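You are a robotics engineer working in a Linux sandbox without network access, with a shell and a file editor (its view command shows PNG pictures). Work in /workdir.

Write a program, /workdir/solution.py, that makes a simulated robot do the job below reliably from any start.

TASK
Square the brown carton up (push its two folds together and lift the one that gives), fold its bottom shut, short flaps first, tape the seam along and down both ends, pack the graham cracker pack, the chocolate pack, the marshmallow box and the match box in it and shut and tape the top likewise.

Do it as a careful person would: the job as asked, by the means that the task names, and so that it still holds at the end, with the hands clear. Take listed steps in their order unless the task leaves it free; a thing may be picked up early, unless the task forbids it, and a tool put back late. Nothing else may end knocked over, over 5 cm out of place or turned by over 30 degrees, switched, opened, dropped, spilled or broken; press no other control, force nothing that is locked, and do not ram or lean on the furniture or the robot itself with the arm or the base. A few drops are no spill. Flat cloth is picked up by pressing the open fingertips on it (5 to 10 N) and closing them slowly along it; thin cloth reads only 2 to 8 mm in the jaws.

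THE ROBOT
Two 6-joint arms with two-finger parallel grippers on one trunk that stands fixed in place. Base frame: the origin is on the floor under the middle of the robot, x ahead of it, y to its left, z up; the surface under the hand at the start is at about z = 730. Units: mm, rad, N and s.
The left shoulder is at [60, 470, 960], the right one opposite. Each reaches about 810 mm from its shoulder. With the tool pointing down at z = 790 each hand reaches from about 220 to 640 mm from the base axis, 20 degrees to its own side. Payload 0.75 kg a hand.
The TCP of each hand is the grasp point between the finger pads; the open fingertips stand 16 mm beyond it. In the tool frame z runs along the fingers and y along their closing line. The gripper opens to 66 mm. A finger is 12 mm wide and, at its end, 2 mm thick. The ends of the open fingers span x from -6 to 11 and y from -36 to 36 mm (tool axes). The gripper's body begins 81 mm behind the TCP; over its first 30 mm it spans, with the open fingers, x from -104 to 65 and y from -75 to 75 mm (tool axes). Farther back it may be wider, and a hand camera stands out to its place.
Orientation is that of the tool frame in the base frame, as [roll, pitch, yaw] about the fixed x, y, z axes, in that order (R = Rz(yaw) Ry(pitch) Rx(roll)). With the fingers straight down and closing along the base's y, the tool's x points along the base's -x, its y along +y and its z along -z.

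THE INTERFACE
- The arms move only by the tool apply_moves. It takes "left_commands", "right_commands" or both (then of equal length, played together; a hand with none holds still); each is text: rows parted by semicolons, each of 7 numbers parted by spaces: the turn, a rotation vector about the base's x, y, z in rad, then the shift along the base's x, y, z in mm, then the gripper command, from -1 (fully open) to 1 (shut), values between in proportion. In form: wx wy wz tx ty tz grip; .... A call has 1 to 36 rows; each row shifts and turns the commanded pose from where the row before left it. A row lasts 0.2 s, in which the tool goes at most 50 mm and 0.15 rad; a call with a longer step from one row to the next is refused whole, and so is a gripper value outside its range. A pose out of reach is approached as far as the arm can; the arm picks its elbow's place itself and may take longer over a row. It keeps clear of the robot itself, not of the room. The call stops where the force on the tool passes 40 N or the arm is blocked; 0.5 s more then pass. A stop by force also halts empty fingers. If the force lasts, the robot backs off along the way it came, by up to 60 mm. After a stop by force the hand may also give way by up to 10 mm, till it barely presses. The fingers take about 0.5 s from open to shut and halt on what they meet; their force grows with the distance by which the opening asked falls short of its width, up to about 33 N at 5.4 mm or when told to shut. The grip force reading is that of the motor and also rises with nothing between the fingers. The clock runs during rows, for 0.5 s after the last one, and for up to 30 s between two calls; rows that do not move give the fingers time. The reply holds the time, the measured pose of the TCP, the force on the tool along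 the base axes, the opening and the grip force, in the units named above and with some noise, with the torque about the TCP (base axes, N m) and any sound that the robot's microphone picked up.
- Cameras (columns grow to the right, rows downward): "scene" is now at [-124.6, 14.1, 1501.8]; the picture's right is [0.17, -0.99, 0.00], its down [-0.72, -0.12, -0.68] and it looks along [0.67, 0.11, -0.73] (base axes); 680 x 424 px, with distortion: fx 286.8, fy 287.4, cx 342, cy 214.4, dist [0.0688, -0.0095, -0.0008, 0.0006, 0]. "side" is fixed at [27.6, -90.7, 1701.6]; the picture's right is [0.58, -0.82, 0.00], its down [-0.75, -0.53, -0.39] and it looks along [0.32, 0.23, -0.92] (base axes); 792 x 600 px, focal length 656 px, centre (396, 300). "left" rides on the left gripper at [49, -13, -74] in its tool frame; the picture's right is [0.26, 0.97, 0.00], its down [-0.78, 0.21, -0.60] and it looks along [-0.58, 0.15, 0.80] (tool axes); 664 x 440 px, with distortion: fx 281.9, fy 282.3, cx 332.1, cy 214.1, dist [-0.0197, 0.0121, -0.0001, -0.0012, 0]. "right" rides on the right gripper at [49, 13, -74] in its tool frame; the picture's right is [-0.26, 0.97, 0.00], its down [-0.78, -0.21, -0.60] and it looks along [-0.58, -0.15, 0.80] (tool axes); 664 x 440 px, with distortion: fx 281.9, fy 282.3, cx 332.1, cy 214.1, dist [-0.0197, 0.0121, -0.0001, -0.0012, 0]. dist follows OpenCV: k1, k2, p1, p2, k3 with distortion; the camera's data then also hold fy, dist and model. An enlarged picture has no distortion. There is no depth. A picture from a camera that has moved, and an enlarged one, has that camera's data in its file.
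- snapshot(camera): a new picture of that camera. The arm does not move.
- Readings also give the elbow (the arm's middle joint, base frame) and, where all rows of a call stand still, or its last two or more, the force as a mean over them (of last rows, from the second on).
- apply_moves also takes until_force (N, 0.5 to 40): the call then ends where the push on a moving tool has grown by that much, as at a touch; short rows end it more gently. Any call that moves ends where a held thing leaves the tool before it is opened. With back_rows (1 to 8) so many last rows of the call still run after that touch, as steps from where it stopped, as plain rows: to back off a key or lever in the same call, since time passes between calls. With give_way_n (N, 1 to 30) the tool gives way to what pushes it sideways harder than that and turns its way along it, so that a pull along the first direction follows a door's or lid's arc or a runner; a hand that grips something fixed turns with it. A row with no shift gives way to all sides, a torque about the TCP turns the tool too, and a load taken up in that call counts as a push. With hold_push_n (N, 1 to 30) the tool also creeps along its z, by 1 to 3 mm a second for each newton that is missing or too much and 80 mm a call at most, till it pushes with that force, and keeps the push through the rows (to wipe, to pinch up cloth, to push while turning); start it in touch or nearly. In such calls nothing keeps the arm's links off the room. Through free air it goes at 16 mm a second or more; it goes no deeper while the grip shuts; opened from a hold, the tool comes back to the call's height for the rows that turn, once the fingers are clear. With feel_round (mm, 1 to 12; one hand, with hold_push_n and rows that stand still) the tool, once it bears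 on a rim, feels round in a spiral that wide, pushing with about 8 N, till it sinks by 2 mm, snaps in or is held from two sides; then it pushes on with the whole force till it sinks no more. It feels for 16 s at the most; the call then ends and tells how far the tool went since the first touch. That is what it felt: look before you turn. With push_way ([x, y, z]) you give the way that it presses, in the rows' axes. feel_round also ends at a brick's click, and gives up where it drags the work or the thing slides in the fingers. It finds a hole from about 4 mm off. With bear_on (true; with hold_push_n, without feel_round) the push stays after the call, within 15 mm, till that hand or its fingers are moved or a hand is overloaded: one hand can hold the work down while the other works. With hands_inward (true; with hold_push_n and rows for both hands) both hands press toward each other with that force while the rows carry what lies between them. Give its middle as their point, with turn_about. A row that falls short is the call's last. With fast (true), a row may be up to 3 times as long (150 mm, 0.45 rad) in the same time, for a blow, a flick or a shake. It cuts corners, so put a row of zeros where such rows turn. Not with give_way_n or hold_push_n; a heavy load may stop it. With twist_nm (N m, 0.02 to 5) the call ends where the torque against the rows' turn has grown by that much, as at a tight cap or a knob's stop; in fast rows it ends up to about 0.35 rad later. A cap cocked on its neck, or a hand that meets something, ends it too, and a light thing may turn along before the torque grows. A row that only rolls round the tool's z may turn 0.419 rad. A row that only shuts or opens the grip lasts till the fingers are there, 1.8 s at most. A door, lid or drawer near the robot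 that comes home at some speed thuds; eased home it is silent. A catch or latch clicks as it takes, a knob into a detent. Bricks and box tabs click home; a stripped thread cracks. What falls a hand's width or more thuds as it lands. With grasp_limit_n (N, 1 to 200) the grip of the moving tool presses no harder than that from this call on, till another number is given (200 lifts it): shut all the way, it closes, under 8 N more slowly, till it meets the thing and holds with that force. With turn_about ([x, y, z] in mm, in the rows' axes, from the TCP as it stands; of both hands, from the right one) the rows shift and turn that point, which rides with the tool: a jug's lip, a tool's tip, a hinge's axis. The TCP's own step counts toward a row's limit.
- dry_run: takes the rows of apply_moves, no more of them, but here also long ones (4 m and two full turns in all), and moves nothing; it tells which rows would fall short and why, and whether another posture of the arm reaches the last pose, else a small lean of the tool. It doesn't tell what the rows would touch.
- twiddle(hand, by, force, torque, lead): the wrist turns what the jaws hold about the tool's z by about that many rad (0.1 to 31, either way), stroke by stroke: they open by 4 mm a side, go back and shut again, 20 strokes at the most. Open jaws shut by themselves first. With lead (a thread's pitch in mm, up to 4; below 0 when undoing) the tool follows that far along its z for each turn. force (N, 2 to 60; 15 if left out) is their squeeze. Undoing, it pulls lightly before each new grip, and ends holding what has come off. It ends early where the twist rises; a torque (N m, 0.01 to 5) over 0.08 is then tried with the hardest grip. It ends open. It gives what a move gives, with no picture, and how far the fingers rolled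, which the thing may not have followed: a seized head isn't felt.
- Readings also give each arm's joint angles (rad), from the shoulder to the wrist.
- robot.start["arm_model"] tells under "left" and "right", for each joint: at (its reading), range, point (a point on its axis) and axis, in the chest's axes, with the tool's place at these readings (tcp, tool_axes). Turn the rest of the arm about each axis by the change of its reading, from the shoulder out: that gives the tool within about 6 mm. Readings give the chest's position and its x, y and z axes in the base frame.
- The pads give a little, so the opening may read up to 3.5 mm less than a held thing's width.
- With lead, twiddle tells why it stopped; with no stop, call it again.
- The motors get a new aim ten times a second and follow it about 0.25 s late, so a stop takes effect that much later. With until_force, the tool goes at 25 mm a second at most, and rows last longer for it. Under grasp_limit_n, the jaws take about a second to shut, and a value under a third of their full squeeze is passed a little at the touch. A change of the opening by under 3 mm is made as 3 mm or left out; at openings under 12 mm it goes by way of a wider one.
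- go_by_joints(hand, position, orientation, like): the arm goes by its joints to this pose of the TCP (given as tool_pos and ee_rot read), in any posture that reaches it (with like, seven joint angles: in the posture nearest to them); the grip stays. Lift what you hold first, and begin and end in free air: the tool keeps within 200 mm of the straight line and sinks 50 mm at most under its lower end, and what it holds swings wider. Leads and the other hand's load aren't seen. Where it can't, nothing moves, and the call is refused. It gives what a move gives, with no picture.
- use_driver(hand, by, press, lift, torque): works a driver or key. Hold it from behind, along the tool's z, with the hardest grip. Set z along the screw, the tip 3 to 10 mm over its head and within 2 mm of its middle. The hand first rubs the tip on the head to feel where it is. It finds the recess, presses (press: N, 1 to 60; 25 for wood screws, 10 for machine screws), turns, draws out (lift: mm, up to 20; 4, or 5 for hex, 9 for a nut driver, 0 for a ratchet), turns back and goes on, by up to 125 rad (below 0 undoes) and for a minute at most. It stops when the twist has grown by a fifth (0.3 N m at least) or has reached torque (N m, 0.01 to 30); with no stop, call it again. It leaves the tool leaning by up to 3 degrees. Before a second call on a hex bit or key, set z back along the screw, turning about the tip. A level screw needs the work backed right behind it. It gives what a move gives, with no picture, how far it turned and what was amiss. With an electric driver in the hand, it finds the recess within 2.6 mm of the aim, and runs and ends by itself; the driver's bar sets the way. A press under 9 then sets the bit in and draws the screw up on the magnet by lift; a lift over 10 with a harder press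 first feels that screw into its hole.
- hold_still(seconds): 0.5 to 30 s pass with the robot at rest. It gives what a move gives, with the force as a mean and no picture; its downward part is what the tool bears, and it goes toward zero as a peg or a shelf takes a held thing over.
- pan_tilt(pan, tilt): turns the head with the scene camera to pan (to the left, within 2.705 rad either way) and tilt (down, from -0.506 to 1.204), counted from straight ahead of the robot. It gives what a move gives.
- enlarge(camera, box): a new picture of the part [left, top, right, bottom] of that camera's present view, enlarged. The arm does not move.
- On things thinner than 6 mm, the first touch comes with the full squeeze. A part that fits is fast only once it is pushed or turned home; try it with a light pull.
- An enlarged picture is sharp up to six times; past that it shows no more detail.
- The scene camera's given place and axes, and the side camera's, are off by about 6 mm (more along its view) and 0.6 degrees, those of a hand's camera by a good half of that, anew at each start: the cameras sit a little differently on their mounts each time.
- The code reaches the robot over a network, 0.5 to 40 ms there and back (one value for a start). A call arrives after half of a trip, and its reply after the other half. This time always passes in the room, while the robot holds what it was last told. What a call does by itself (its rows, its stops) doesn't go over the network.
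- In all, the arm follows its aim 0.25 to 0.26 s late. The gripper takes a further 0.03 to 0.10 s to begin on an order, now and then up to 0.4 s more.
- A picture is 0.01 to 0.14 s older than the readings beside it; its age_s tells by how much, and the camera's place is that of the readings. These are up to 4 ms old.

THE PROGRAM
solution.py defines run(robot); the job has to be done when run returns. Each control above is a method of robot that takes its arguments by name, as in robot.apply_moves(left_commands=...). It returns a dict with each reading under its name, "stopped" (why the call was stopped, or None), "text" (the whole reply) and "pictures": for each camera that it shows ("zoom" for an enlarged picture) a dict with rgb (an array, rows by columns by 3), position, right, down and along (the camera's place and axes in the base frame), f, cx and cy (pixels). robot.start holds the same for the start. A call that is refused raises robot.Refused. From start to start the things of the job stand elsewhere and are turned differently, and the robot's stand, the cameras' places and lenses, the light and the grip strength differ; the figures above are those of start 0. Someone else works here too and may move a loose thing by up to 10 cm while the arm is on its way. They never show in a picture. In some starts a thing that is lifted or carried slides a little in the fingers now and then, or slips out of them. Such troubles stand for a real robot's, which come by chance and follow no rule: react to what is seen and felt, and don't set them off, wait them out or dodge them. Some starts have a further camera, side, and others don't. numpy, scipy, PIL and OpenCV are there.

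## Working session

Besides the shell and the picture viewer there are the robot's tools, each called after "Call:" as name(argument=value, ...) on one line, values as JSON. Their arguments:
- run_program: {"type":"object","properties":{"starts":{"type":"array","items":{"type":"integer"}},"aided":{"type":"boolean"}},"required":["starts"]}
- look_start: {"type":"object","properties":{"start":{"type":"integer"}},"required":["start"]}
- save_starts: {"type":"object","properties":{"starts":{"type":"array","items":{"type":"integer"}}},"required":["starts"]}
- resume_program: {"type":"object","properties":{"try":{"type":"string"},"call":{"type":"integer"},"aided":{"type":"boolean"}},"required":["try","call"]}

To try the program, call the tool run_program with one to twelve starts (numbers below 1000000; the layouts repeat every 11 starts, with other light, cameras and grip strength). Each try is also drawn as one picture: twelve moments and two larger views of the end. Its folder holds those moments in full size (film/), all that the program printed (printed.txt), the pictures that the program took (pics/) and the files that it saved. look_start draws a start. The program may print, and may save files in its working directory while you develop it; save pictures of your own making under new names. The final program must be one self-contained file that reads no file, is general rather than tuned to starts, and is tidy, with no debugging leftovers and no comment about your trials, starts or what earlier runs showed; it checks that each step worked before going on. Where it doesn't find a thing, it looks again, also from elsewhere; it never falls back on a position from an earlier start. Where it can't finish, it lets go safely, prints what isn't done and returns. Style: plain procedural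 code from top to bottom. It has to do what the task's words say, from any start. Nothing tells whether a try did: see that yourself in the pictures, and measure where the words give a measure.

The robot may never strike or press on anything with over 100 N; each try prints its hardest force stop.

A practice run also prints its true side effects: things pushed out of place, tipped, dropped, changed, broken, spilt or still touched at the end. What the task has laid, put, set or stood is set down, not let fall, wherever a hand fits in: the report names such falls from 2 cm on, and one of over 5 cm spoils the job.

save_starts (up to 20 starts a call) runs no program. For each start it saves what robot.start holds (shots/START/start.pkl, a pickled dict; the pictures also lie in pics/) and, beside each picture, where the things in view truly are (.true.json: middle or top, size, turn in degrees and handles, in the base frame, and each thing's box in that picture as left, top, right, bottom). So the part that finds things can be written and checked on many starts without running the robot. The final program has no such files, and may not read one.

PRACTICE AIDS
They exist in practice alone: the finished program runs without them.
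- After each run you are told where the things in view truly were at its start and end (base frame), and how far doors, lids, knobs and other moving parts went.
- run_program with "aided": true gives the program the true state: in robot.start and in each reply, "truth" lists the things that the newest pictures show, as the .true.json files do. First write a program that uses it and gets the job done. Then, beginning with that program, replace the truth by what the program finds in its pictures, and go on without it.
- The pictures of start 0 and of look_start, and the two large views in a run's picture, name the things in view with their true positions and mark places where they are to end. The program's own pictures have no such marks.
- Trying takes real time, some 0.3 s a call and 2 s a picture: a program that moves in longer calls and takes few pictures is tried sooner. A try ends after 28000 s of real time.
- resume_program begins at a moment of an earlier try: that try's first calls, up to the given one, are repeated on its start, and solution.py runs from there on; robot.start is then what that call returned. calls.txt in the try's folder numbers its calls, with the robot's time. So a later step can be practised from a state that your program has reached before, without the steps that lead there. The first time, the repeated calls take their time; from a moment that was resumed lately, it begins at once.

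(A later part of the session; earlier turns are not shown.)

Call:
run_program(starts=[13,14,15,16,17,18,19,20,21], aided=true)

```text
start 13: the program ran to its end; ended at 1751 s after 1068 calls; force stops 0; side effects: none; picture: runs/097_start13/film.png
truly, at the start (base frame, mm): brown carton middle [439.0, -80.0, 732.0], turned -119.0 degrees; graham cracker pack middle [489.0, 311.0, 750.0], turned 13.0 degrees; brown carton inside top [400.0, -59.0, 813.0], turned -119.0 degrees; chocolate pack middle [403.0, 165.0, 743.0], turned -96.0 degrees; marshmallow box middle [642.0, 262.0, 751.0], turned 76.0 degrees; match box middle [525.0, 90.0, 743.0], turned -6.0 degrees; brown carton front bottom flap middle [359.0, -36.0, 732.0], turned to 0.0 degrees (shut 90.0, open 0.0); brown carton left bottom flap middle [379.0, -7.0, 738.0], turned to 0.0 degrees (shut 90.0, open 0.0); brown carton back bottom flap middle [283.0, -177.0, 741.0], turned to 0.0 degrees (shut 90.0, open 0.0); brown carton left wall middle [456.0, -49.0, 738.0], turned to 2.0 degrees (shut 90.0, open 0.0); brown carton back wall middle [363.0, -221.0, 741.0], turned to 178.0 degrees (shut 90.0, open 0.0); brown carton right bottom flap middle [269.0, -210.0, 735.0], turned to -0.0 degrees (shut 90.0, open 0.0); brown carton front top flap middle [519.0, -124.0, 732.0], turned to 0.0 degrees (shut 90.0, open 0.0); brown carton left top flap middle [533.0, -91.0, 738.0], turned to 0.0 degrees (shut 90.0, open 0.0); brown carton back top flap middle [443.0, -264.0, 741.0], turned to 0.0 degrees (shut 90.0, open 0.0); red tape gun middle [464.0, -404.0, 759.0], turned 14.0 degrees
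truly, at the end (base frame, mm): brown carton middle [419.0, -53.0, 782.0], turned -10.0 degrees; graham cracker pack middle [410.0, -129.0, 753.0], turned -100.0 degrees; brown carton inside top [405.0, -133.0, 738.0], turned -10.0 degrees; chocolate pack middle [338.0, -128.0, 750.0], turned -99.0 degrees; marshmallow box middle [409.0, -130.0, 794.0], turned -100.0 degrees; match box middle [478.0, -139.0, 750.0], turned -100.0 degrees; red tape gun middle [465.0, -402.0, 759.0], turned 14.0 degrees; brown carton back wall middle [392.0, -214.0, 782.0], turned to 90.8 degrees (shut 90.0, open 0.0); brown carton back top flap middle [399.0, -174.0, 833.0], turned to 90.3 degrees (shut 90.0, open 0.0)
truly, parts that move: brown carton front bottom flap turns from 90 (shut) to 0 (open) degrees: 0 at the start, 0 to 90.3 on the way, 90 at the end; brown carton left bottom flap turns from 90 (shut) to 0 (open) degrees: 0 at the start, 0 to 143.4 on the way, 89.7 at the end; brown carton back bottom flap turns from 90 (shut) to 0 (open) degrees: 0 at the start, -14.1 to 90.3 on the way, 90 at the end; brown carton left wall turns from 90 (shut) to 0 (open) degrees: 2 at the start, 2 to 135 on the way, 89.2 at the end; brown carton back wall turns from 90 (shut) to 0 (open) degrees: 178 at the start, 45 to 178 on the way, 90.8 at the end; brown carton right bottom flap turns from 90 (shut) to 0 (open) degrees: -0 at the start, -0 to 142.6 on the way, 89.7 at the end; brown carton front top flap turns from 90 (shut) to 0 (open) degrees: 0 at the start, -86.5 to 90.3 on the way, 90.3 at the end; brown carton left top flap turns from 90 (shut) to 0 (open) degrees: 0 at the start, 0 to 142.7 on the way, 90 at the end
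Trying again, as a thing is not where it was.
Taping again, as a part of the seam is bare.

start 14: the program ran to its end; ended at 1416 s after 886 calls; force stops 0; side effects: none; picture: runs/097_start14/film.png
truly, at the start (base frame, mm): brown carton middle [389.0, -9.0, 732.0], turned -66.0 degrees; graham cracker pack middle [323.0, 296.0, 750.0], turned -99.0 degrees; brown carton inside top [348.0, -27.0, 813.0], turned -66.0 degrees; chocolate pack middle [413.0, 215.0, 743.0], turned -90.0 degrees; marshmallow box middle [534.0, 270.0, 751.0], turned -111.0 degrees; match box middle [585.0, 124.0, 743.0], turned 83.0 degrees; brown carton left bottom flap middle [295.0, -12.0, 738.0], turned to 0.0 degrees (shut 90.0, open 0.0); brown carton front bottom flap middle [305.0, -46.0, 732.0], turned to 0.0 degrees (shut 90.0, open 0.0); brown carton left wall middle [374.0, 23.0, 738.0], turned to 2.0 degrees (shut 90.0, open 0.0); brown carton back bottom flap middle [371.0, -192.0, 741.0], turned to 0.0 degrees (shut 90.0, open 0.0); brown carton left top flap middle [454.0, 59.0, 738.0], turned to 0.0 degrees (shut 90.0, open 0.0); brown carton back wall middle [454.0, -155.0, 741.0], turned to 178.0 degrees (shut 90.0, open 0.0); brown carton front top flap middle [472.0, 29.0, 732.0], turned to 0.0 degrees (shut 90.0, open 0.0); brown carton back top flap middle [538.0, -117.0, 741.0], turned to 0.0 degrees (shut 90.0, open 0.0)
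truly, at the end (base frame, mm): brown carton middle [418.0, -32.0, 782.0], turned -10.0 degrees; graham cracker pack middle [406.0, -121.0, 753.0], turned -100.0 degrees; brown carton inside top [404.0, -112.0, 738.0], turned -10.0 degrees; chocolate pack middle [339.0, -96.0, 750.0], turned -99.0 degrees; marshmallow box middle [404.0, -120.0, 794.0], turned -100.0 degrees; match box middle [471.0, -130.0, 750.0], turned 83.0 degrees; brown carton back wall middle [390.0, -193.0, 782.0], turned to 90.3 degrees (shut 90.0, open 0.0); brown carton back top flap middle [397.0, -153.0, 833.0], turned to 90.3 degrees (shut 90.0, open 0.0)
truly, parts that move: brown carton left bottom flap turns from 90 (shut) to 0 (open) degrees: 0 at the start, 0 to 144 on the way, 89.7 at the end; brown carton front bottom flap turns from 90 (shut) to 0 (open) degrees: 0 at the start, 0 to 90.3 on the way, 90 at the end; brown carton left wall turns from 90 (shut) to 0 (open) degrees: 2 at the start, 2 to 135 on the way, 89.7 at the end; brown carton back bottom flap turns from 90 (shut) to 0 (open) degrees: 0 at the start, -14.1 to 90.3 on the way, 90 at the end; brown carton left top flap turns from 90 (shut) to 0 (open) degrees: 0 at the start, 0 to 142.7 on the way, 90 at the end; brown carton back wall turns from 90 (shut) to 0 (open) degrees: 178 at the start, 45 to 178 on the way, 90.3 at the end; brown carton front top flap turns from 90 (shut) to 0 (open) degrees: 0 at the start, -91 to 90.3 on the way, 90.3 at the end; brown carton back top flap turns from 90 (shut) to 0 (open) degrees: 0 at the start, -92 to 90.3 on the way, 90.3 at the end
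Trying again, as the fingers missed their grip.
Trying again, as the graham cracker pack did not get to its place.

start 15: the program ran to its end; ended at 1401 s after 865 calls; force stops 0; side effects: none; picture: runs/097_start15/film.png
truly, at the start (base frame, mm): brown carton middle [400.0, -4.0, 732.0], turned -88.0 degrees; graham cracker pack middle [306.0, 280.0, 750.0], turned -117.0 degrees; brown carton inside top [355.0, -5.0, 813.0], turned -88.0 degrees; chocolate pack middle [407.0, 206.0, 743.0], turned -97.0 degrees; marshmallow box middle [530.0, 290.0, 751.0], turned 20.0 degrees; match box middle [576.0, 170.0, 743.0], turned 37.0 degrees; brown carton back wall middle [406.0, -163.0, 741.0], turned to 178.0 degrees (shut 90.0, open 0.0); brown carton back top flap middle [498.0, -160.0, 741.0], turned to 0.0 degrees (shut 90.0, open 0.0); brown carton back bottom flap middle [315.0, -167.0, 741.0], turned to 0.0 degrees (shut 90.0, open 0.0); brown carton left wall middle [399.0, 31.0, 738.0], turned to 2.0 degrees (shut 90.0, open 0.0); brown carton front top flap middle [491.0, 0.0, 732.0], turned to 0.0 degrees (shut 90.0, open 0.0); brown carton front bottom flap middle [309.0, -7.0, 732.0], turned to 0.0 degrees (shut 90.0, open 0.0); brown carton left top flap middle [486.0, 35.0, 738.0], turned to 0.0 degrees (shut 90.0, open 0.0); brown carton left bottom flap middle [311.0, 28.0, 738.0], turned to 0.0 degrees (shut 90.0, open 0.0); leaflet middle [798.0, -82.0, 863.0], turned -92.0 degrees; red tape gun middle [535.0, -439.0, 759.0], turned -3.0 degrees
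truly, at the end (base frame, mm): brown carton middle [416.0, -40.0, 782.0], turned -12.0 degrees; graham cracker pack middle [400.0, -125.0, 753.0], turned -101.0 degrees; brown carton inside top [400.0, -120.0, 738.0], turned -12.0 degrees; chocolate pack middle [332.0, -98.0, 750.0], turned -102.0 degrees; marshmallow box middle [404.0, -111.0, 794.0], turned -102.0 degrees; match box middle [471.0, -127.0, 750.0], turned -100.0 degrees; red tape gun middle [534.0, -441.0, 759.0], turned -1.0 degrees; brown carton back wall middle [384.0, -201.0, 782.0], turned to 90.4 degrees (shut 90.0, open 0.0); brown carton back top flap middle [392.0, -161.0, 833.0], turned to 90.3 degrees (shut 90.0, open 0.0)
truly, parts that move: brown carton back wall turns from 90 (shut) to 0 (open) degrees: 178 at the start, 45 to 178 on the way, 90.4 at the end; brown carton back top flap turns from 90 (shut) to 0 (open) degrees: 0 at the start, -92.2 to 90.3 on the way, 90.3 at the end; brown carton back bottom flap turns from 90 (shut) to 0 (open) degrees: 0 at the start, -14.4 to 90.3 on the way, 90 at the end; brown carton left wall turns from 90 (shut) to 0 (open) degrees: 2 at the start, 2 to 135 on the way, 89.6 at the end; brown carton front top flap turns from 90 (shut) to 0 (open) degrees: 0 at the start, -91.2 to 90.3 on the way, 90.3 at the end; brown carton front bottom flap turns from 90 (shut) to 0 (open) degrees: 0 at the start, 0 to 90.3 on the way, 90 at the end; brown carton left top flap turns from 90 (shut) to 0 (open) degrees: 0 at the start, 0 to 143.4 on the way, 90 at the end; brown carton left bottom flap turns from 90 (shut) to 0 (open) degrees: 0 at the start, 0 to 143.6 on the way, 89.7 at the end

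start 16: the program ran to its end; ended at 935 s after 575 calls; force stops 0; side effects: none; picture: runs/097_start16/film.png
truly, at the start (base frame, mm): brown carton middle [420.0, 32.0, 732.0], turned -80.0 degrees; graham cracker pack middle [233.0, 279.0, 750.0], turned -79.0 degrees; brown carton inside top [376.0, 24.0, 813.0], turned -80.0 degrees; chocolate pack middle [334.0, 307.0, 743.0], turned -88.0 degrees; marshmallow box middle [490.0, 386.0, 751.0], turned -136.0 degrees; match box middle [454.0, 224.0, 743.0], turned 7.0 degrees; brown carton left bottom flap middle [328.0, 51.0, 738.0], turned to 0.0 degrees (shut 90.0, open 0.0); brown carton front bottom flap middle [330.0, 15.0, 732.0], turned to 0.0 degrees (shut 90.0, open 0.0); brown carton left wall middle [414.0, 66.0, 738.0], turned to 2.0 degrees (shut 90.0, open 0.0); brown carton back bottom flap middle [359.0, -142.0, 741.0], turned to 0.0 degrees (shut 90.0, open 0.0); brown carton back wall middle [449.0, -125.0, 741.0], turned to 178.0 degrees (shut 90.0, open 0.0); brown carton left top flap middle [500.0, 82.0, 738.0], turned to 0.0 degrees (shut 90.0, open 0.0); brown carton front top flap middle [510.0, 49.0, 732.0], turned to 0.0 degrees (shut 90.0, open 0.0); brown carton back top flap middle [539.0, -109.0, 741.0], turned to 0.0 degrees (shut 90.0, open 0.0); red tape gun middle [438.0, -366.0, 759.0], turned 33.0 degrees
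truly, at the end (base frame, mm): brown carton middle [375.0, 78.0, 782.0], turned 1.0 degrees; graham cracker pack middle [233.0, 279.0, 750.0], turned -79.0 degrees; brown carton inside top [376.0, -4.0, 738.0], turned 1.0 degrees; chocolate pack middle [310.0, 2.0, 750.0], turned -88.0 degrees; marshmallow box middle [490.0, 386.0, 751.0], turned -136.0 degrees; match box middle [448.0, 8.0, 750.0], turned -89.0 degrees; brown carton front top flap middle [375.0, 110.0, 857.0], turned to -53.3 degrees (shut 90.0, open 0.0); brown carton left wall middle [260.0, -6.0, 782.0], turned to 89.0 degrees (shut 90.0, open 0.0); brown carton left top flap middle [261.0, -6.0, 870.0], turned to 1.1 degrees (shut 90.0, open 0.0); brown carton front bottom flap middle [375.0, 37.0, 732.0], turned to 90.1 degrees (shut 90.0, open 0.0); brown carton left bottom flap middle [301.0, -4.0, 736.0], turned to 89.9 degrees (shut 90.0, open 0.0); brown carton back bottom flap middle [379.0, -45.0, 732.0], turned to 90.0 degrees (shut 90.0, open 0.0); brown carton right bottom flap middle [453.0, -4.0, 736.0], turned to 89.9 degrees (shut 90.0, open 0.0); brown carton right wall middle [494.0, -3.0, 782.0], turned to 89.0 degrees (shut 90.0, open 0.0); brown carton right top flap middle [494.0, -3.0, 870.0], turned to 0.0 degrees (shut 90.0, open 0.0); brown carton back wall middle [379.0, -86.0, 782.0], turned to 91.0 degrees (shut 90.0, open 0.0)
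truly, parts that move: brown carton left bottom flap turns from 90 (shut) to 0 (open) degrees: 0 at the start, 0 to 144.3 on the way, 89.9 at the end; brown carton front bottom flap turns from 90 (shut) to 0 (open) degrees: 0 at the start, 0 to 90.3 on the way, 90.1 at the end; brown carton left wall turns from 90 (shut) to 0 (open) degrees: 2 at the start, 2 to 135 on the way, 89 at the end; brown carton back bottom flap turns from 90 (shut) to 0 (open) degrees: 0 at the start, -15.5 to 90.3 on the way, 90 at the end; brown carton back wall turns from 90 (shut) to 0 (open) degrees: 178 at the start, 45 to 178 on the way, 91 at the end; brown carton left top flap turns from 90 (shut) to 0 (open) degrees: 0 at the start, 0 to 1.1 on the way, 1.1 at the end; brown carton front top flap turns from 90 (shut) to 0 (open) degrees: 0 at the start, -91.4 to 2.5 on the way, -53.3 at the end; brown carton back top flap turns from 90 (shut) to 0 (open) degrees: 0 at the start, -95.1 to 8.5 on the way, -55.2 at the end
Trying again, as the fingers came down on something.
Trying again, as a pose is out of reach.

start 17: the program ran to its end; ended at 915 s after 536 calls; force stops 0; side effects: none; picture: runs/097_start17/film.png
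truly, at the start (base frame, mm): brown carton middle [388.0, 40.0, 732.0], turned -88.0 degrees; graham cracker pack middle [253.0, 255.0, 750.0], turned -87.0 degrees; brown carton inside top [344.0, 39.0, 813.0], turned -88.0 degrees; chocolate pack middle [344.0, 247.0, 743.0], turned -94.0 degrees; marshmallow box middle [470.0, 338.0, 751.0], turned -94.0 degrees; match box middle [576.0, 254.0, 743.0], turned 98.0 degrees; brown carton front bottom flap middle [297.0, 38.0, 732.0], turned to 0.0 degrees (shut 90.0, open 0.0); brown carton left bottom flap middle [300.0, 73.0, 738.0], turned to 0.0 degrees (shut 90.0, open 0.0); brown carton left wall middle [387.0, 75.0, 738.0], turned to 2.0 degrees (shut 90.0, open 0.0); brown carton back bottom flap middle [302.0, -122.0, 741.0], turned to 0.0 degrees (shut 90.0, open 0.0); brown carton back wall middle [393.0, -120.0, 741.0], turned to 178.0 degrees (shut 90.0, open 0.0); brown carton left top flap middle [475.0, 78.0, 738.0], turned to 0.0 degrees (shut 90.0, open 0.0); brown carton front top flap middle [480.0, 43.0, 732.0], turned to 0.0 degrees (shut 90.0, open 0.0); brown carton back top flap middle [484.0, -117.0, 741.0], turned to 0.0 degrees (shut 90.0, open 0.0); red tape gun middle [417.0, -351.0, 759.0], turned 33.0 degrees
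truly, at the end (base frame, mm): brown carton middle [372.0, 74.0, 782.0], turned -1.0 degrees; graham cracker pack middle [253.0, 255.0, 750.0], turned -87.0 degrees; brown carton inside top [371.0, -8.0, 738.0], turned -1.0 degrees; chocolate pack middle [305.0, -1.0, 750.0], turned -91.0 degrees; marshmallow box middle [470.0, 338.0, 751.0], turned -94.0 degrees; match box middle [444.0, -17.0, 750.0], turned 89.0 degrees; brown carton front top flap middle [372.0, 106.0, 857.0], turned to -53.2 degrees (shut 90.0, open 0.0); brown carton left top flap middle [255.0, -7.0, 870.0], turned to 1.3 degrees (shut 90.0, open 0.0); brown carton left wall middle [254.0, -7.0, 782.0], turned to 89.9 degrees (shut 90.0, open 0.0); brown carton front bottom flap middle [371.0, 33.0, 732.0], turned to 90.2 degrees (shut 90.0, open 0.0); brown carton left bottom flap middle [295.0, -7.0, 736.0], turned to 89.9 degrees (shut 90.0, open 0.0); brown carton right top flap middle [488.0, -10.0, 870.0], turned to 0.0 degrees (shut 90.0, open 0.0); brown carton back bottom flap middle [370.0, -49.0, 732.0], turned to 90.2 degrees (shut 90.0, open 0.0); brown carton right bottom flap middle [447.0, -9.0, 736.0], turned to 89.9 degrees (shut 90.0, open 0.0); brown carton right wall middle [488.0, -10.0, 782.0], turned to 89.9 degrees (shut 90.0, open 0.0); brown carton back wall middle [370.0, -90.0, 782.0], turned to 90.1 degrees (shut 90.0, open 0.0)
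truly, parts that move: brown carton front bottom flap turns from 90 (shut) to 0 (open) degrees: 0 at the start, 0 to 90.3 on the way, 90.2 at the end; brown carton left bottom flap turns from 90 (shut) to 0 (open) degrees: 0 at the start, 0 to 144.2 on the way, 89.9 at the end; brown carton left wall turns from 90 (shut) to 0 (open) degrees: 2 at the start, 2 to 135 on the way, 89.9 at the end; brown carton back bottom flap turns from 90 (shut) to 0 (open) degrees: 0 at the start, -14.8 to 90.3 on the way, 90.2 at the end; brown carton back wall turns from 90 (shut) to 0 (open) degrees: 178 at the start, 45 to 178 on the way, 90.1 at the end; brown carton left top flap turns from 90 (shut) to 0 (open) degrees: 0 at the start, 0 to 1.3 on the way, 1.3 at the end; brown carton front top flap turns from 90 (shut) to 0 (open) degrees: 0 at the start, -90.8 to 2.3 on the way, -53.2 at the end; brown carton back top flap turns from 90 (shut) to 0 (open) degrees: 0 at the start, -92.1 to 4.8 on the way, -53.9 at the end
Trying again, as a thing is not where it was.
Trying again, as a thing is not where it was.
Trying again, as a thing is not where it was.

start 18: the program ran to its end; ended at 1544 s after 904 calls; force stops 0; side effects: none; picture: runs/097_start18/film.png
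truly, at the start (base frame, mm): brown carton middle [434.0, 16.0, 732.0], turned -99.0 degrees; graham cracker pack middle [288.0, 284.0, 750.0], turned -83.0 degrees; brown carton inside top [390.0, 23.0, 813.0], turned -99.0 degrees; chocolate pack middle [395.0, 224.0, 743.0], turned -94.0 degrees; marshmallow box middle [477.0, 292.0, 751.0], turned 84.0 degrees; match box middle [597.0, 215.0, 743.0], turned 84.0 degrees; brown carton front bottom flap middle [343.0, 31.0, 732.0], turned to 0.0 degrees (shut 90.0, open 0.0); brown carton left bottom flap middle [353.0, 65.0, 738.0], turned to 0.0 degrees (shut 90.0, open 0.0); brown carton back bottom flap middle [318.0, -127.0, 741.0], turned to 0.0 degrees (shut 90.0, open 0.0); brown carton left wall middle [439.0, 51.0, 738.0], turned to 2.0 degrees (shut 90.0, open 0.0); brown carton back wall middle [408.0, -142.0, 741.0], turned to 178.0 degrees (shut 90.0, open 0.0); brown carton right bottom flap middle [316.0, -162.0, 735.0], turned to -0.0 degrees (shut 90.0, open 0.0); brown carton left top flap middle [525.0, 37.0, 738.0], turned to 0.0 degrees (shut 90.0, open 0.0); brown carton front top flap middle [524.0, 2.0, 732.0], turned to 0.0 degrees (shut 90.0, open 0.0); brown carton back top flap middle [498.0, -156.0, 741.0], turned to 0.0 degrees (shut 90.0, open 0.0)
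truly, at the end (base frame, mm): brown carton middle [407.0, -33.0, 782.0], turned -12.0 degrees; graham cracker pack middle [393.0, -121.0, 753.0], turned -102.0 degrees; brown carton inside top [390.0, -113.0, 738.0], turned -12.0 degrees; chocolate pack middle [324.0, -109.0, 750.0], turned -103.0 degrees; marshmallow box middle [392.0, -120.0, 794.0], turned 78.0 degrees; match box middle [460.0, -133.0, 750.0], turned 79.0 degrees; red tape gun middle [491.0, -415.0, 759.0], turned 5.0 degrees; brown carton back wall middle [376.0, -194.0, 782.0], turned to 91.1 degrees (shut 90.0, open 0.0)
truly, parts that move: brown carton front bottom flap turns from 90 (shut) to 0 (open) degrees: 0 at the start, 0 to 90.3 on the way, 90 at the end; brown carton left bottom flap turns from 90 (shut) to 0 (open) degrees: 0 at the start, 0 to 143.6 on the way, 89.7 at the end; brown carton back bottom flap turns from 90 (shut) to 0 (open) degrees: 0 at the start, -14.6 to 90.3 on the way, 90 at the end; brown carton left wall turns from 90 (shut) to 0 (open) degrees: 2 at the start, 2 to 135 on the way, 88.9 at the end; brown carton back wall turns from 90 (shut) to 0 (open) degrees: 178 at the start, 45 to 178 on the way, 91.1 at the end; brown carton right bottom flap turns from 90 (shut) to 0 (open) degrees: -0 at the start, -0 to 142.4 on the way, 89.7 at the end; brown carton left top flap turns from 90 (shut) to 0 (open) degrees: 0 at the start, 0 to 142.9 on the way, 90 at the end; brown carton front top flap turns from 90 (shut) to 0 (open) degrees: 0 at the start, -90.6 to 90.3 on the way, 90.2 at the end
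Taping again, as a part of the seam is bare.

start 19: the program ran to its end; ended at 8 s after 5 calls; force stops 0; side effects: none; picture: runs/097_start19/film.png
truly, at the start (base frame, mm): brown carton middle [370.0, 19.0, 732.0], turned -68.0 degrees; graham cracker pack middle [284.0, 259.0, 750.0], turned -86.0 degrees; brown carton inside top [329.0, 2.0, 813.0], turned -68.0 degrees; chocolate pack middle [372.0, 323.0, 743.0], turned -87.0 degrees; marshmallow box middle [504.0, 303.0, 751.0], turned -97.0 degrees; match box middle [601.0, 321.0, 743.0], turned -47.0 degrees; brown carton left wall middle [357.0, 51.0, 738.0], turned to 2.0 degrees (shut 90.0, open 0.0); brown carton left bottom flap middle [276.0, 18.0, 738.0], turned to 0.0 degrees (shut 90.0, open 0.0); brown carton front bottom flap middle [286.0, -16.0, 732.0], turned to 0.0 degrees (shut 90.0, open 0.0); brown carton left top flap middle [438.0, 85.0, 738.0], turned to 0.0 degrees (shut 90.0, open 0.0); brown carton back wall middle [431.0, -129.0, 741.0], turned to 178.0 degrees (shut 90.0, open 0.0); brown carton front top flap middle [455.0, 54.0, 732.0], turned to 0.0 degrees (shut 90.0, open 0.0); brown carton back bottom flap middle [347.0, -164.0, 741.0], turned to 0.0 degrees (shut 90.0, open 0.0); brown carton back top flap middle [516.0, -94.0, 741.0], turned to 0.0 degrees (shut 90.0, open 0.0); leaflet middle [756.0, -81.0, 863.0], turned -103.0 degrees
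truly, at the end (base frame, mm): brown carton middle [370.0, 19.0, 732.0], turned -68.0 degrees; graham cracker pack middle [284.0, 259.0, 750.0], turned -86.0 degrees; brown carton inside top [329.0, 2.0, 813.0], turned -68.0 degrees; chocolate pack middle [372.0, 323.0, 743.0], turned -87.0 degrees; marshmallow box middle [504.0, 303.0, 751.0], turned -97.0 degrees; match box middle [601.0, 321.0, 743.0], turned -47.0 degrees; brown carton left wall middle [357.0, 51.0, 738.0], turned to 2.0 degrees (shut 90.0, open 0.0); brown carton left bottom flap middle [276.0, 18.0, 738.0], turned to 0.0 degrees (shut 90.0, open 0.0); brown carton front bottom flap middle [286.0, -16.0, 732.0], turned to 0.0 degrees (shut 90.0, open 0.0); brown carton left top flap middle [438.0, 85.0, 738.0], turned to 0.0 degrees (shut 90.0, open 0.0); brown carton back wall middle [431.0, -129.0, 741.0], turned to 178.0 degrees (shut 90.0, open 0.0); brown carton front top flap middle [455.0, 54.0, 732.0], turned to 0.0 degrees (shut 90.0, open 0.0); brown carton back bottom flap middle [347.0, -164.0, 741.0], turned to 0.0 degrees (shut 90.0, open 0.0); brown carton back top flap middle [516.0, -94.0, 741.0], turned to 0.0 degrees (shut 90.0, open 0.0); leaflet middle [756.0, -81.0, 863.0], turned -103.0 degrees
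truly, parts that move: brown carton left wall turns from 90 (shut) to 0 (open) degrees: 2 at the start, 2 to 2 on the way, 2 at the end; brown carton left bottom flap turns from 90 (shut) to 0 (open) degrees: 0 at the start, 0 to 0 on the way, 0 at the end; brown carton front bottom flap turns from 90 (shut) to 0 (open) degrees: 0 at the start, 0 to 0 on the way, 0 at the end; brown carton left top flap turns from 90 (shut) to 0 (open) degrees: 0 at the start, 0 to 0 on the way, 0 at the end; brown carton back wall turns from 90 (shut) to 0 (open) degrees: 178 at the start, 178 to 178 on the way, 178 at the end; brown carton front top flap turns from 90 (shut) to 0 (open) degrees: 0 at the start, 0 to 0 on the way, 0 at the end; brown carton back bottom flap turns from 90 (shut) to 0 (open) degrees: 0 at the start, 0 to 0 on the way, 0 at the end; brown carton back top flap turns from 90 (shut) to 0 (open) degrees: 0 at the start, 0 to 0 on the way, 0 at the end

start 20: the program ran to its end; ended at 1027 s after 658 calls; force stops 1, the hardest at 42 N; side effects: none; picture: runs/097_start20/film.png
truly, at the start (base frame, mm): brown carton middle [338.0, 14.0, 732.0], turned -93.0 degrees; graham cracker pack middle [296.0, 313.0, 750.0], turned 79.0 degrees; brown carton inside top [294.0, 17.0, 813.0], turned -93.0 degrees; chocolate pack middle [377.0, 244.0, 743.0], turned -89.0 degrees; marshmallow box middle [545.0, 270.0, 751.0], turned -63.0 degrees; match box middle [540.0, 73.0, 743.0], turned 76.0 degrees; brown carton left wall middle [340.0, 49.0, 738.0], turned to 2.0 degrees (shut 90.0, open 0.0); brown carton back wall middle [329.0, -146.0, 741.0], turned to 178.0 degrees (shut 90.0, open 0.0); brown carton front top flap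 middle [430.0, 9.0, 732.0], turned to 0.0 degrees (shut 90.0, open 0.0); brown carton left top flap middle [428.0, 44.0, 738.0], turned to 0.0 degrees (shut 90.0, open 0.0); brown carton back top flap middle [420.0, -151.0, 741.0], turned to 0.0 degrees (shut 90.0, open 0.0); brown carton front bottom flap middle [247.0, 19.0, 732.0], turned to 0.0 degrees (shut 90.0, open 0.0); brown carton left bottom flap middle [253.0, 54.0, 738.0], turned to 0.0 degrees (shut 90.0, open 0.0); brown carton back bottom flap middle [238.0, -140.0, 741.0], turned to 0.0 degrees (shut 90.0, open 0.0); brown carton right top flap middle [414.0, -186.0, 735.0], turned to -0.0 degrees (shut 90.0, open 0.0); leaflet middle [708.0, -164.0, 863.0], turned -90.0 degrees
truly, at the end (base frame, mm): brown carton middle [369.0, 71.0, 782.0], turned 0.0 degrees; graham cracker pack middle [296.0, 313.0, 750.0], turned 79.0 degrees; brown carton inside top [369.0, -11.0, 738.0], turned 0.0 degrees; chocolate pack middle [303.0, -3.0, 750.0], turned -88.0 degrees; marshmallow box middle [545.0, 270.0, 751.0], turned -63.0 degrees; match box middle [439.0, -17.0, 750.0], turned 88.0 degrees; brown carton front top flap middle [369.0, 104.0, 857.0], turned to -53.1 degrees (shut 90.0, open 0.0); brown carton front bottom flap middle [369.0, 30.0, 732.0], turned to 90.2 degrees (shut 90.0, open 0.0); brown carton left top flap middle [252.0, -11.0, 870.0], turned to 0.1 degrees (shut 90.0, open 0.0); brown carton left wall middle [252.0, -11.0, 782.0], turned to 90.2 degrees (shut 90.0, open 0.0); brown carton left bottom flap middle [292.0, -11.0, 736.0], turned to 89.9 degrees (shut 90.0, open 0.0); brown carton right bottom flap middle [445.0, -11.0, 736.0], turned to 89.9 degrees (shut 90.0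, open 0.0); brown carton right top flap middle [485.0, -11.0, 870.0], turned to 0.0 degrees (shut 90.0, open 0.0); brown carton right wall middle [485.0, -11.0, 782.0], turned to 90.2 degrees (shut 90.0, open 0.0); brown carton back bottom flap middle [368.0, -52.0, 732.0], turned to 90.2 degrees (shut 90.0, open 0.0); red tape gun middle [476.0, -450.0, 759.0], turned 55.0 degrees
truly, parts that move: brown carton left wall turns from 90 (shut) to 0 (open) degrees: 2 at the start, 2 to 135 on the way, 90.2 at the end; brown carton back wall turns from 90 (shut) to 0 (open) degrees: 178 at the start, 45 to 178 on the way, 89.8 at the end; brown carton front top flap turns from 90 (shut) to 0 (open) degrees: 0 at the start, -90.8 to 2.4 on the way, -53.1 at the end; brown carton left top flap turns from 90 (shut) to 0 (open) degrees: 0 at the start, 0 to 0.1 on the way, 0.1 at the end; brown carton back top flap turns from 90 (shut) to 0 (open) degrees: 0 at the start, -91.1 to 5.9 on the way, -53.1 at the end; brown carton front bottom flap turns from 90 (shut) to 0 (open) degrees: 0 at the start, 0 to 90.3 on the way, 90.2 at the end; brown carton left bottom flap turns from 90 (shut) to 0 (open) degrees: 0 at the start, 0 to 143.6 on the way, 89.9 at the end; brown carton back bottom flap turns from 90 (shut) to 0 (open) degrees: 0 at the start, -14.8 to 90.3 on the way, 90.2 at the end
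Trying again, as the match box did not get to its place.
Trying again, as a thing is not where it was.
Trying again, as a thing is not where it was.
Trying again, as a thing is not where it was.

start 21: the program ran to its end; ended at 1340 s after 779 calls; force stops 0; side effects: none; picture: runs/097_start21/film.png
truly, at the start (base frame, mm): brown carton middle [460.0, 10.0, 732.0], turned -90.0 degrees; graham cracker pack middle [320.0, 268.0, 750.0], turned 77.0 degrees; brown carton inside top [415.0, 10.0, 813.0], turned -90.0 degrees; chocolate pack middle [426.0, 298.0, 743.0], turned 97.0 degrees; marshmallow box middle [516.0, 245.0, 751.0], turned -89.0 degrees; match box middle [670.0, 260.0, 743.0], turned 36.0 degrees; brown carton back bottom flap middle [369.0, -150.0, 741.0], turned to 0.0 degrees (shut 90.0, open 0.0); brown carton front bottom flap middle [369.0, 10.0, 732.0], turned to 0.0 degrees (shut 90.0, open 0.0); brown carton left bottom flap middle [373.0, 45.0, 738.0], turned to 0.0 degrees (shut 90.0, open 0.0); brown carton back wall middle [460.0, -150.0, 741.0], turned to 178.0 degrees (shut 90.0, open 0.0); brown carton left wall middle [460.0, 45.0, 738.0], turned to 2.0 degrees (shut 90.0, open 0.0); brown carton back top flap middle [551.0, -150.0, 741.0], turned to 0.0 degrees (shut 90.0, open 0.0); brown carton front top flap middle [551.0, 10.0, 732.0], turned to 0.0 degrees (shut 90.0, open 0.0); brown carton left top flap middle [547.0, 45.0, 738.0], turned to 0.0 degrees (shut 90.0, open 0.0); red tape gun middle [474.0, -416.0, 759.0], turned 10.0 degrees
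truly, at the end (base frame, mm): brown carton middle [414.0, -42.0, 782.0], turned -12.0 degrees; graham cracker pack middle [396.0, -127.0, 753.0], turned 79.0 degrees; brown carton inside top [397.0, -122.0, 738.0], turned -12.0 degrees; chocolate pack middle [328.0, -105.0, 750.0], turned 78.0 degrees; marshmallow box middle [398.0, -125.0, 794.0], turned -102.0 degrees; match box middle [469.0, -131.0, 750.0], turned -101.0 degrees; red tape gun middle [474.0, -414.0, 759.0], turned 10.0 degrees; brown carton back wall middle [383.0, -203.0, 782.0], turned to 91.2 degrees (shut 90.0, open 0.0); brown carton back top flap middle [391.0, -163.0, 833.0], turned to 90.3 degrees (shut 90.0, open 0.0)
truly, parts that move: brown carton back bottom flap turns from 90 (shut) to 0 (open) degrees: 0 at the start, -14.8 to 90.3 on the way, 90 at the end; brown carton front bottom flap turns from 90 (shut) to 0 (open) degrees: 0 at the start, 0 to 90.3 on the way, 90 at the end; brown carton left bottom flap turns from 90 (shut) to 0 (open) degrees: 0 at the start, 0 to 144 on the way, 89.7 at the end; brown carton back wall turns from 90 (shut) to 0 (open) degrees: 178 at the start, 45 to 178 on the way, 91.2 at the end; brown carton left wall turns from 90 (shut) to 0 (open) degrees: 2 at the start, 2 to 135 on the way, 88.8 at the end; brown carton back top flap turns from 90 (shut) to 0 (open) degrees: 0 at the start, -92.4 to 90.3 on the way, 90.3 at the end; brown carton front top flap turns from 90 (shut) to 0 (open) degrees: 0 at the start, -90.9 to 90.3 on the way, 90.3 at the end; brown carton left top flap turns from 90 (shut) to 0 (open) degrees: 0 at the start, 0 to 143.3 on the way, 90 at the end
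```

```bash
cd /workdir; for s in 13 14 15 16 17 18 19 20 21; do echo "## $s"; grep -n -B2 "TROUBLE\|FAILED\|STOP" runs/097_start$s/log.txt | grep -v "^--\|   T " | cut -c1-200; done | head -120
```

```text
## 13
116-   box scene [370.8  -6.5   0.9] [0.5 0.6 0.3] [182, 182] 468 0 true [368.  -7.] 1 
117-   locate left purple [341.6 236.6  90.8] [ 0.3 20.   0.4] 141 [27.  2.]
118:   TROUBLE Trouble('a thing is not where it was') need:115 < take:803 < stow:1610
198-    press 3 read -129 3 -10 p28 true None tq 0.87 gap 21.8 rip
199-    down read -127 1 -46 p28 true -130 1 -59 p31 tq 0.99 gap 22.3
200:   STOP ["right hand out of reach, approached as far as the arm can: row 19 (row 19: the arm can't take that pose from this posture; short by 16.0 mm and 0.07 rad)"] [[0.04, -0.01, 1.88, -1.21, 0.
203-   tape [103  72  77  75  70   6   1   2   1   1   1]
204-   tape [22 21 21 23 25 26 29 27 28 30 31]
205:   TROUBLE Trouble('a part of the seam is bare') need:115
## 14
14-   locate left purple [405.4 211.1  89.3] [0.2 0.2 0.3] 177 [51.  0.]
15-   took l tip[403.3 204.2 739.1] err[-2.   1.1 -2.9] F[ 1. -0.  1.] gap0.0
16:   TROUBLE Trouble('the fingers missed their grip') need:115 < take:813 < fetch:886
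131-   took l tip[309.7 287.1 751.4] err[-0.9  0.2 -1.6] F[ 1. -1.  3.] gap53.4
132-   pose [311.8 294.9  81.2] ([318.0, 297.0, 750.0], -98.0, 0) 90 -1.0
133:   STOP stopped in row 6 (left hand): the held thing left the tool; the commanded pose is now the measured one [[-0.63, 0.06, 2.19, 0.01, 0.89, -2.06]]
134:   TROUBLE Trouble('the graham cracker pack did not get to its place') need:115 < carry:861 < stow:1612
## 15
## 16
50-== tape_seam call 232 t 426.9
51-   locate scene red [ 470.8 -448.5   58.2] [0.4 0.5 0.4] 411 [93.  1.]
52:   STOP ["right hand out of reach, approached as far as the arm can: row 25 (row 25: the arm can't take that pose from this posture; short by 19.0 mm and 0.105 rad)"] [[-0.39, 0.02, 2.05, -1.44, 0.
122-   locate left green [230.8 278.   99.5] [0.3 0.3 0.5] 189 [72.  3.]
123-   locate left green [231.4 277.2  99.8] [0.2 0.2 0.4] 202 [74.  3.]
124:   STOP ["left hand out of reach, approached as far as the arm can: row 2 (row 2: the arm would meet the robot's body; short by 5.0 mm and 0.0 rad)"] [[-0.82, 0.06, 2.46, -0.0, 0.62, 0.58]]
125:   STOP ["left hand out of reach, approached as far as the arm can: row 1 (row 1: the arm would meet the robot's body; short by 9.0 mm and 0.017 rad)"] [[-0.82, 0.06, 2.46, -0.01, 0.62, 0.58]]
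126:   STOP ["left hand out of reach, approached as far as the arm can: row 1 (row 1: the arm would meet the robot's body; short by 9.0 mm and 0.0 rad)"] [[-0.82, 0.06, 2.46, -0.0, 0.62, 0.58]]
127:   STOP ["left hand out of reach, approached as far as the arm can: row 1 (row 1: the arm would meet the robot's body; short by 7.0 mm and 0.0 rad)"] [[-0.82, 0.06, 2.46, -0.0, 0.63, 0.58]]
128:   STOP ["left hand out of reach, approached as far as the arm can: row 1 (row 1: the arm would meet the robot's body; short by 12.0 mm and 0.0 rad)"] [[-0.82, 0.06, 2.46, -0.0, 0.64, 0.58]]
129:   STOP ["left hand out of reach, approached as far as the arm can: row 1 (row 1: the arm would meet the robot's body; short by 17.0 mm and 0.017 rad)"] [[-0.82, 0.06, 2.46, -0.0, 0.65, 0.58]]
130:   TROUBLE Trouble('the fingers came down on something') need:115 < take:809 < stow:1610
135-   locate left green [230.5 278.   99.3] [0.3 0.3 0.4] 185 [73.  3.]
136-   locate left green [232.2 277.  100.3] [0.3 0.3 0.4] 153 [74.  3.]
137:   STOP ["left hand out of reach, approached as far as the arm can: row 2 (row 2: the arm would meet the robot's body; short by 10.0 mm and 0.0 rad)"] [[-0.83, 0.05, 2.46, -0.0, 0.63, 0.57]]
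138:   STOP ["left hand out of reach, approached as far as the arm can: row 1 (row 1: the arm would meet the robot's body; short by 8.0 mm and 0.0 rad)"] [[-0.83, 0.06, 2.46, -0.0, 0.62, 0.57]]
139:   STOP ["left hand out of reach, approached as far as the arm can: row 1 (row 1: the arm would meet the robot's body; short by 11.0 mm and 0.017 rad)"] [[-0.83, 0.06, 2.46, -0.0, 0.63, 0.57]]
140-   unreachable left [228.2 284.7 790.9] [-0. -0. -1.] [-0.81, 0.06, 2.47, 3.08, -0.62, -2.5]
141:   TROUBLE Trouble('a pose is out of reach') need:115 < move:278 < go:283 < take:809 < stow:1610
145-   unreachable left [227.7 284.9 807.1] [-0. -0. -1.] [-0.81, 0.06, 2.47, 3.08, -0.62, -2.5]
146-   unreachable left [227.3 284.7 805.5] [-0. -0. -1.] [-0.81, 0.06, 2.47, 3.08, -0.62, -2.5]
147:FAILED Trouble('the left hand finds no free way') travel:404 < park:635 < withdraw:646 < insist:657 < pack:1655 < <module>:1
## 17
67-    press 4 read -127 2 -4 p23 true None tq 0.83 gap 21.8 rip
68-    down read -122 3 -40 p23 true -133 2 -56 p28 tq 0.78 gap 22.4 rip
69:   STOP ["right hand out of reach, approached as far as the arm can: row 17 (row 17: the arm can't take that pose from this posture; short by 10.0 mm and 0.052 rad)"] [[-0.43, 0.06, 2.09, -1.17, -0
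116-   box scene [374.1  -6.5  -0.6] [0.4 0.4 0.2] [241, 241] 499 0 true [371.  -8.] -1 
117-   locate left green [249.8 255.8  94.8] [0.3 0.7 0.5] 96 [23. 27.]
118:   TROUBLE Trouble('a thing is not where it was') need:115 < take:803 < stow:1610
122-   box scene [374.   -6.5  -0.7] [0.5 0.5 0.2] [182, 182] 407 0 true [371.  -8.] -1 
123-   locate left green [250.6 255.3  94. ] [0.3 0.8 0.6] 92 [25. 25.]
124:   TROUBLE Trouble('a thing is not where it was') need:115 < take:803 < stow:1610
128-   box scene [374.1  -6.5  -0.7] [0.5 0.5 0.2] [191, 191] 413 0 true [371.  -8.] -1 
129-   locate left green [250.2 262.5  94. ] [0.3 1.1 0.5] 89 [27. 27.]
130:   TROUBLE Trouble('a thing is not where it was') need:115 < take:803 < stow:1610
134-   box scene [374.   -6.5  -0.7] [0.5 0.4 0.2] [237, 237] 499 0 true [371.  -8.] -1 
135-   locate left green [250.4 262.7  94. ] [0.4 1.3 0.6] 83 [26. 27.]
136:FAILED Trouble('a thing is not where it was') need:115 < take:803 < stow:1610 < insist:658 < pack:1655 < <module>:1
## 18
77-   tape [54 74 77 70 64 12  3  1  2  1  1]
78-   tape [16 14 10  9  9 12 10  9 10 10 11]
79:   TROUBLE Trouble('a part of the seam is bare') need:115
101-    press 4 read -127 2 -4 p23 true None tq 0.83 gap 21.9 rip
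102-    down read -120 2 -38 p23 true -134 0 -53 p29 tq 0.91 gap 22.8 rip
103:   STOP ["right hand out of reach, approached as far as the arm can: row 17 (row 17: the arm can't take that pose from this posture; short by 18.0 mm and 0.087 rad)"] [[-0.42, 0.05, 2.1, -1.13, -0
185-== tape_seam(*[]) call 766 t 1312.1
186-   locate scene red [ 467.1 -457.9   53.9] [0.4 0.4 0.4] 365 [93.  1.]
187:   STOP ["right hand out of reach, approached as far as the arm can: row 25 (row 25: the arm can't take that pose from this posture; short by 7.0 mm and 0.035 rad)"] [[-0.42, 0.0, 2.1, -1.53, 0.0,
## 19
1-== survey call 2 t 1.6
2:FAILED Trouble('the right hand finds no free way') travel:404 < park:635 < survey:705 < <module>:1
## 20
17-   took l tip[540.2  84.5 741. ] err[-0.8  0.1 -1. ] F[ 9. -7. -0.] gap49.7
18-   to [460. 230.  90.] grip [ 0.  -0.2 -1. ]
19:   STOP stopped in row 8 (left hand): the held thing left the tool; the commanded pose is now the measured one [[-0.68, 0.84, 1.05, 0.1, 1.09, 1.04]]
20:   TROUBLE Trouble('the match box did not get to its place') need:115 < carry:861 < fetch:888
35-   flat [342.  130.7 -92.8] [344.  128.8 -93.   -1.    0. ]
36-   on it l tip[339.9  95.4 740.1] err[-0.5 -0.4  6.1] F[-5. 10. 14.] gap0.0 r tip[ 326.8 -191.9  742.3] err[0.4 2.  8.3] F[-11. -12.  28.] gap0.0
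37:   STOP stopped in row 2 (right hand): the force on the tool passed its limit at 42 N (the readings are from after the stop); the commanded pose is now the measured one [[-0.87, 0.64, 1.71, -0.19, 
136-   locate left green [292.9 311.5  79.3] [0.4 1.  0.6] 133 [28. 15.]
137-   locate left green [292.5 313.1  79.5] [0.3 0.4 0.4] 103 [39. 19.]
138:   TROUBLE Trouble('a thing is not where it was') need:115 < take:803 < stow:1610
143-   locate left green [292.9 312.8  79.5] [0.4 0.6 0.5] 124 [30. 15.]
144-   locate left green [292.5 313.1  79.5] [0.2 0.4 0.3] 144 [39. 19.]
145:   TROUBLE Trouble('a thing is not where it was') need:115 < take:803 < stow:1610
150-   locate left green [292.8 312.7  79.3] [0.4 0.6 0.6] 133 [30. 14.]
151-   locate left green [292.4 313.   79.5] [0.3 0.3 0.4] 107 [39. 19.]
152:   TROUBLE Trouble('a thing is not where it was') need:115 < take:803 < stow:1610
157-   locate left green [293.1 312.8  79.2] [0.4 0.5 0.5] 141 [31. 14.]
158-   locate left green [292.8 312.6  79.8] [0.3 0.3 0.4] 104 [37. 18.]
159:FAILED Trouble('a thing is not where it was') need:115 < take:803 < stow:1610 < insist:658 < pack:1655 < <module>:1
## 21
73-    press 3 read -130 2 -9 p24 true None tq 0.88 gap 22.0 rip
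74-    down read -123 3 -45 p24 true -130 6 -66 p30 tq 0.81 gap 22.8 rip
75:   STOP ["right hand out of reach, approached as far as the arm can: row 17 (row 17: the arm can't take that pose from this posture; short by 18.0 mm and 0.087 rad)"] [[-0.42, 0.08, 2.08, -0.97, -0
176-    press 5 read -125 3 -4 p28 true None tq 0.91 gap 22.8 rip
177-    down read -124 3 -44 p28 true -133 5 -66 p35 tq 1.11 gap 22.8 rip, snap, rip
178:   STOP ["right hand out of reach, approached as far as the arm can: row 17 (row 17: the arm can't take that pose from this posture; short by 19.0 mm and 0.087 rad)"] [[-0.43, 0.08, 2.08, -0.99, -
```

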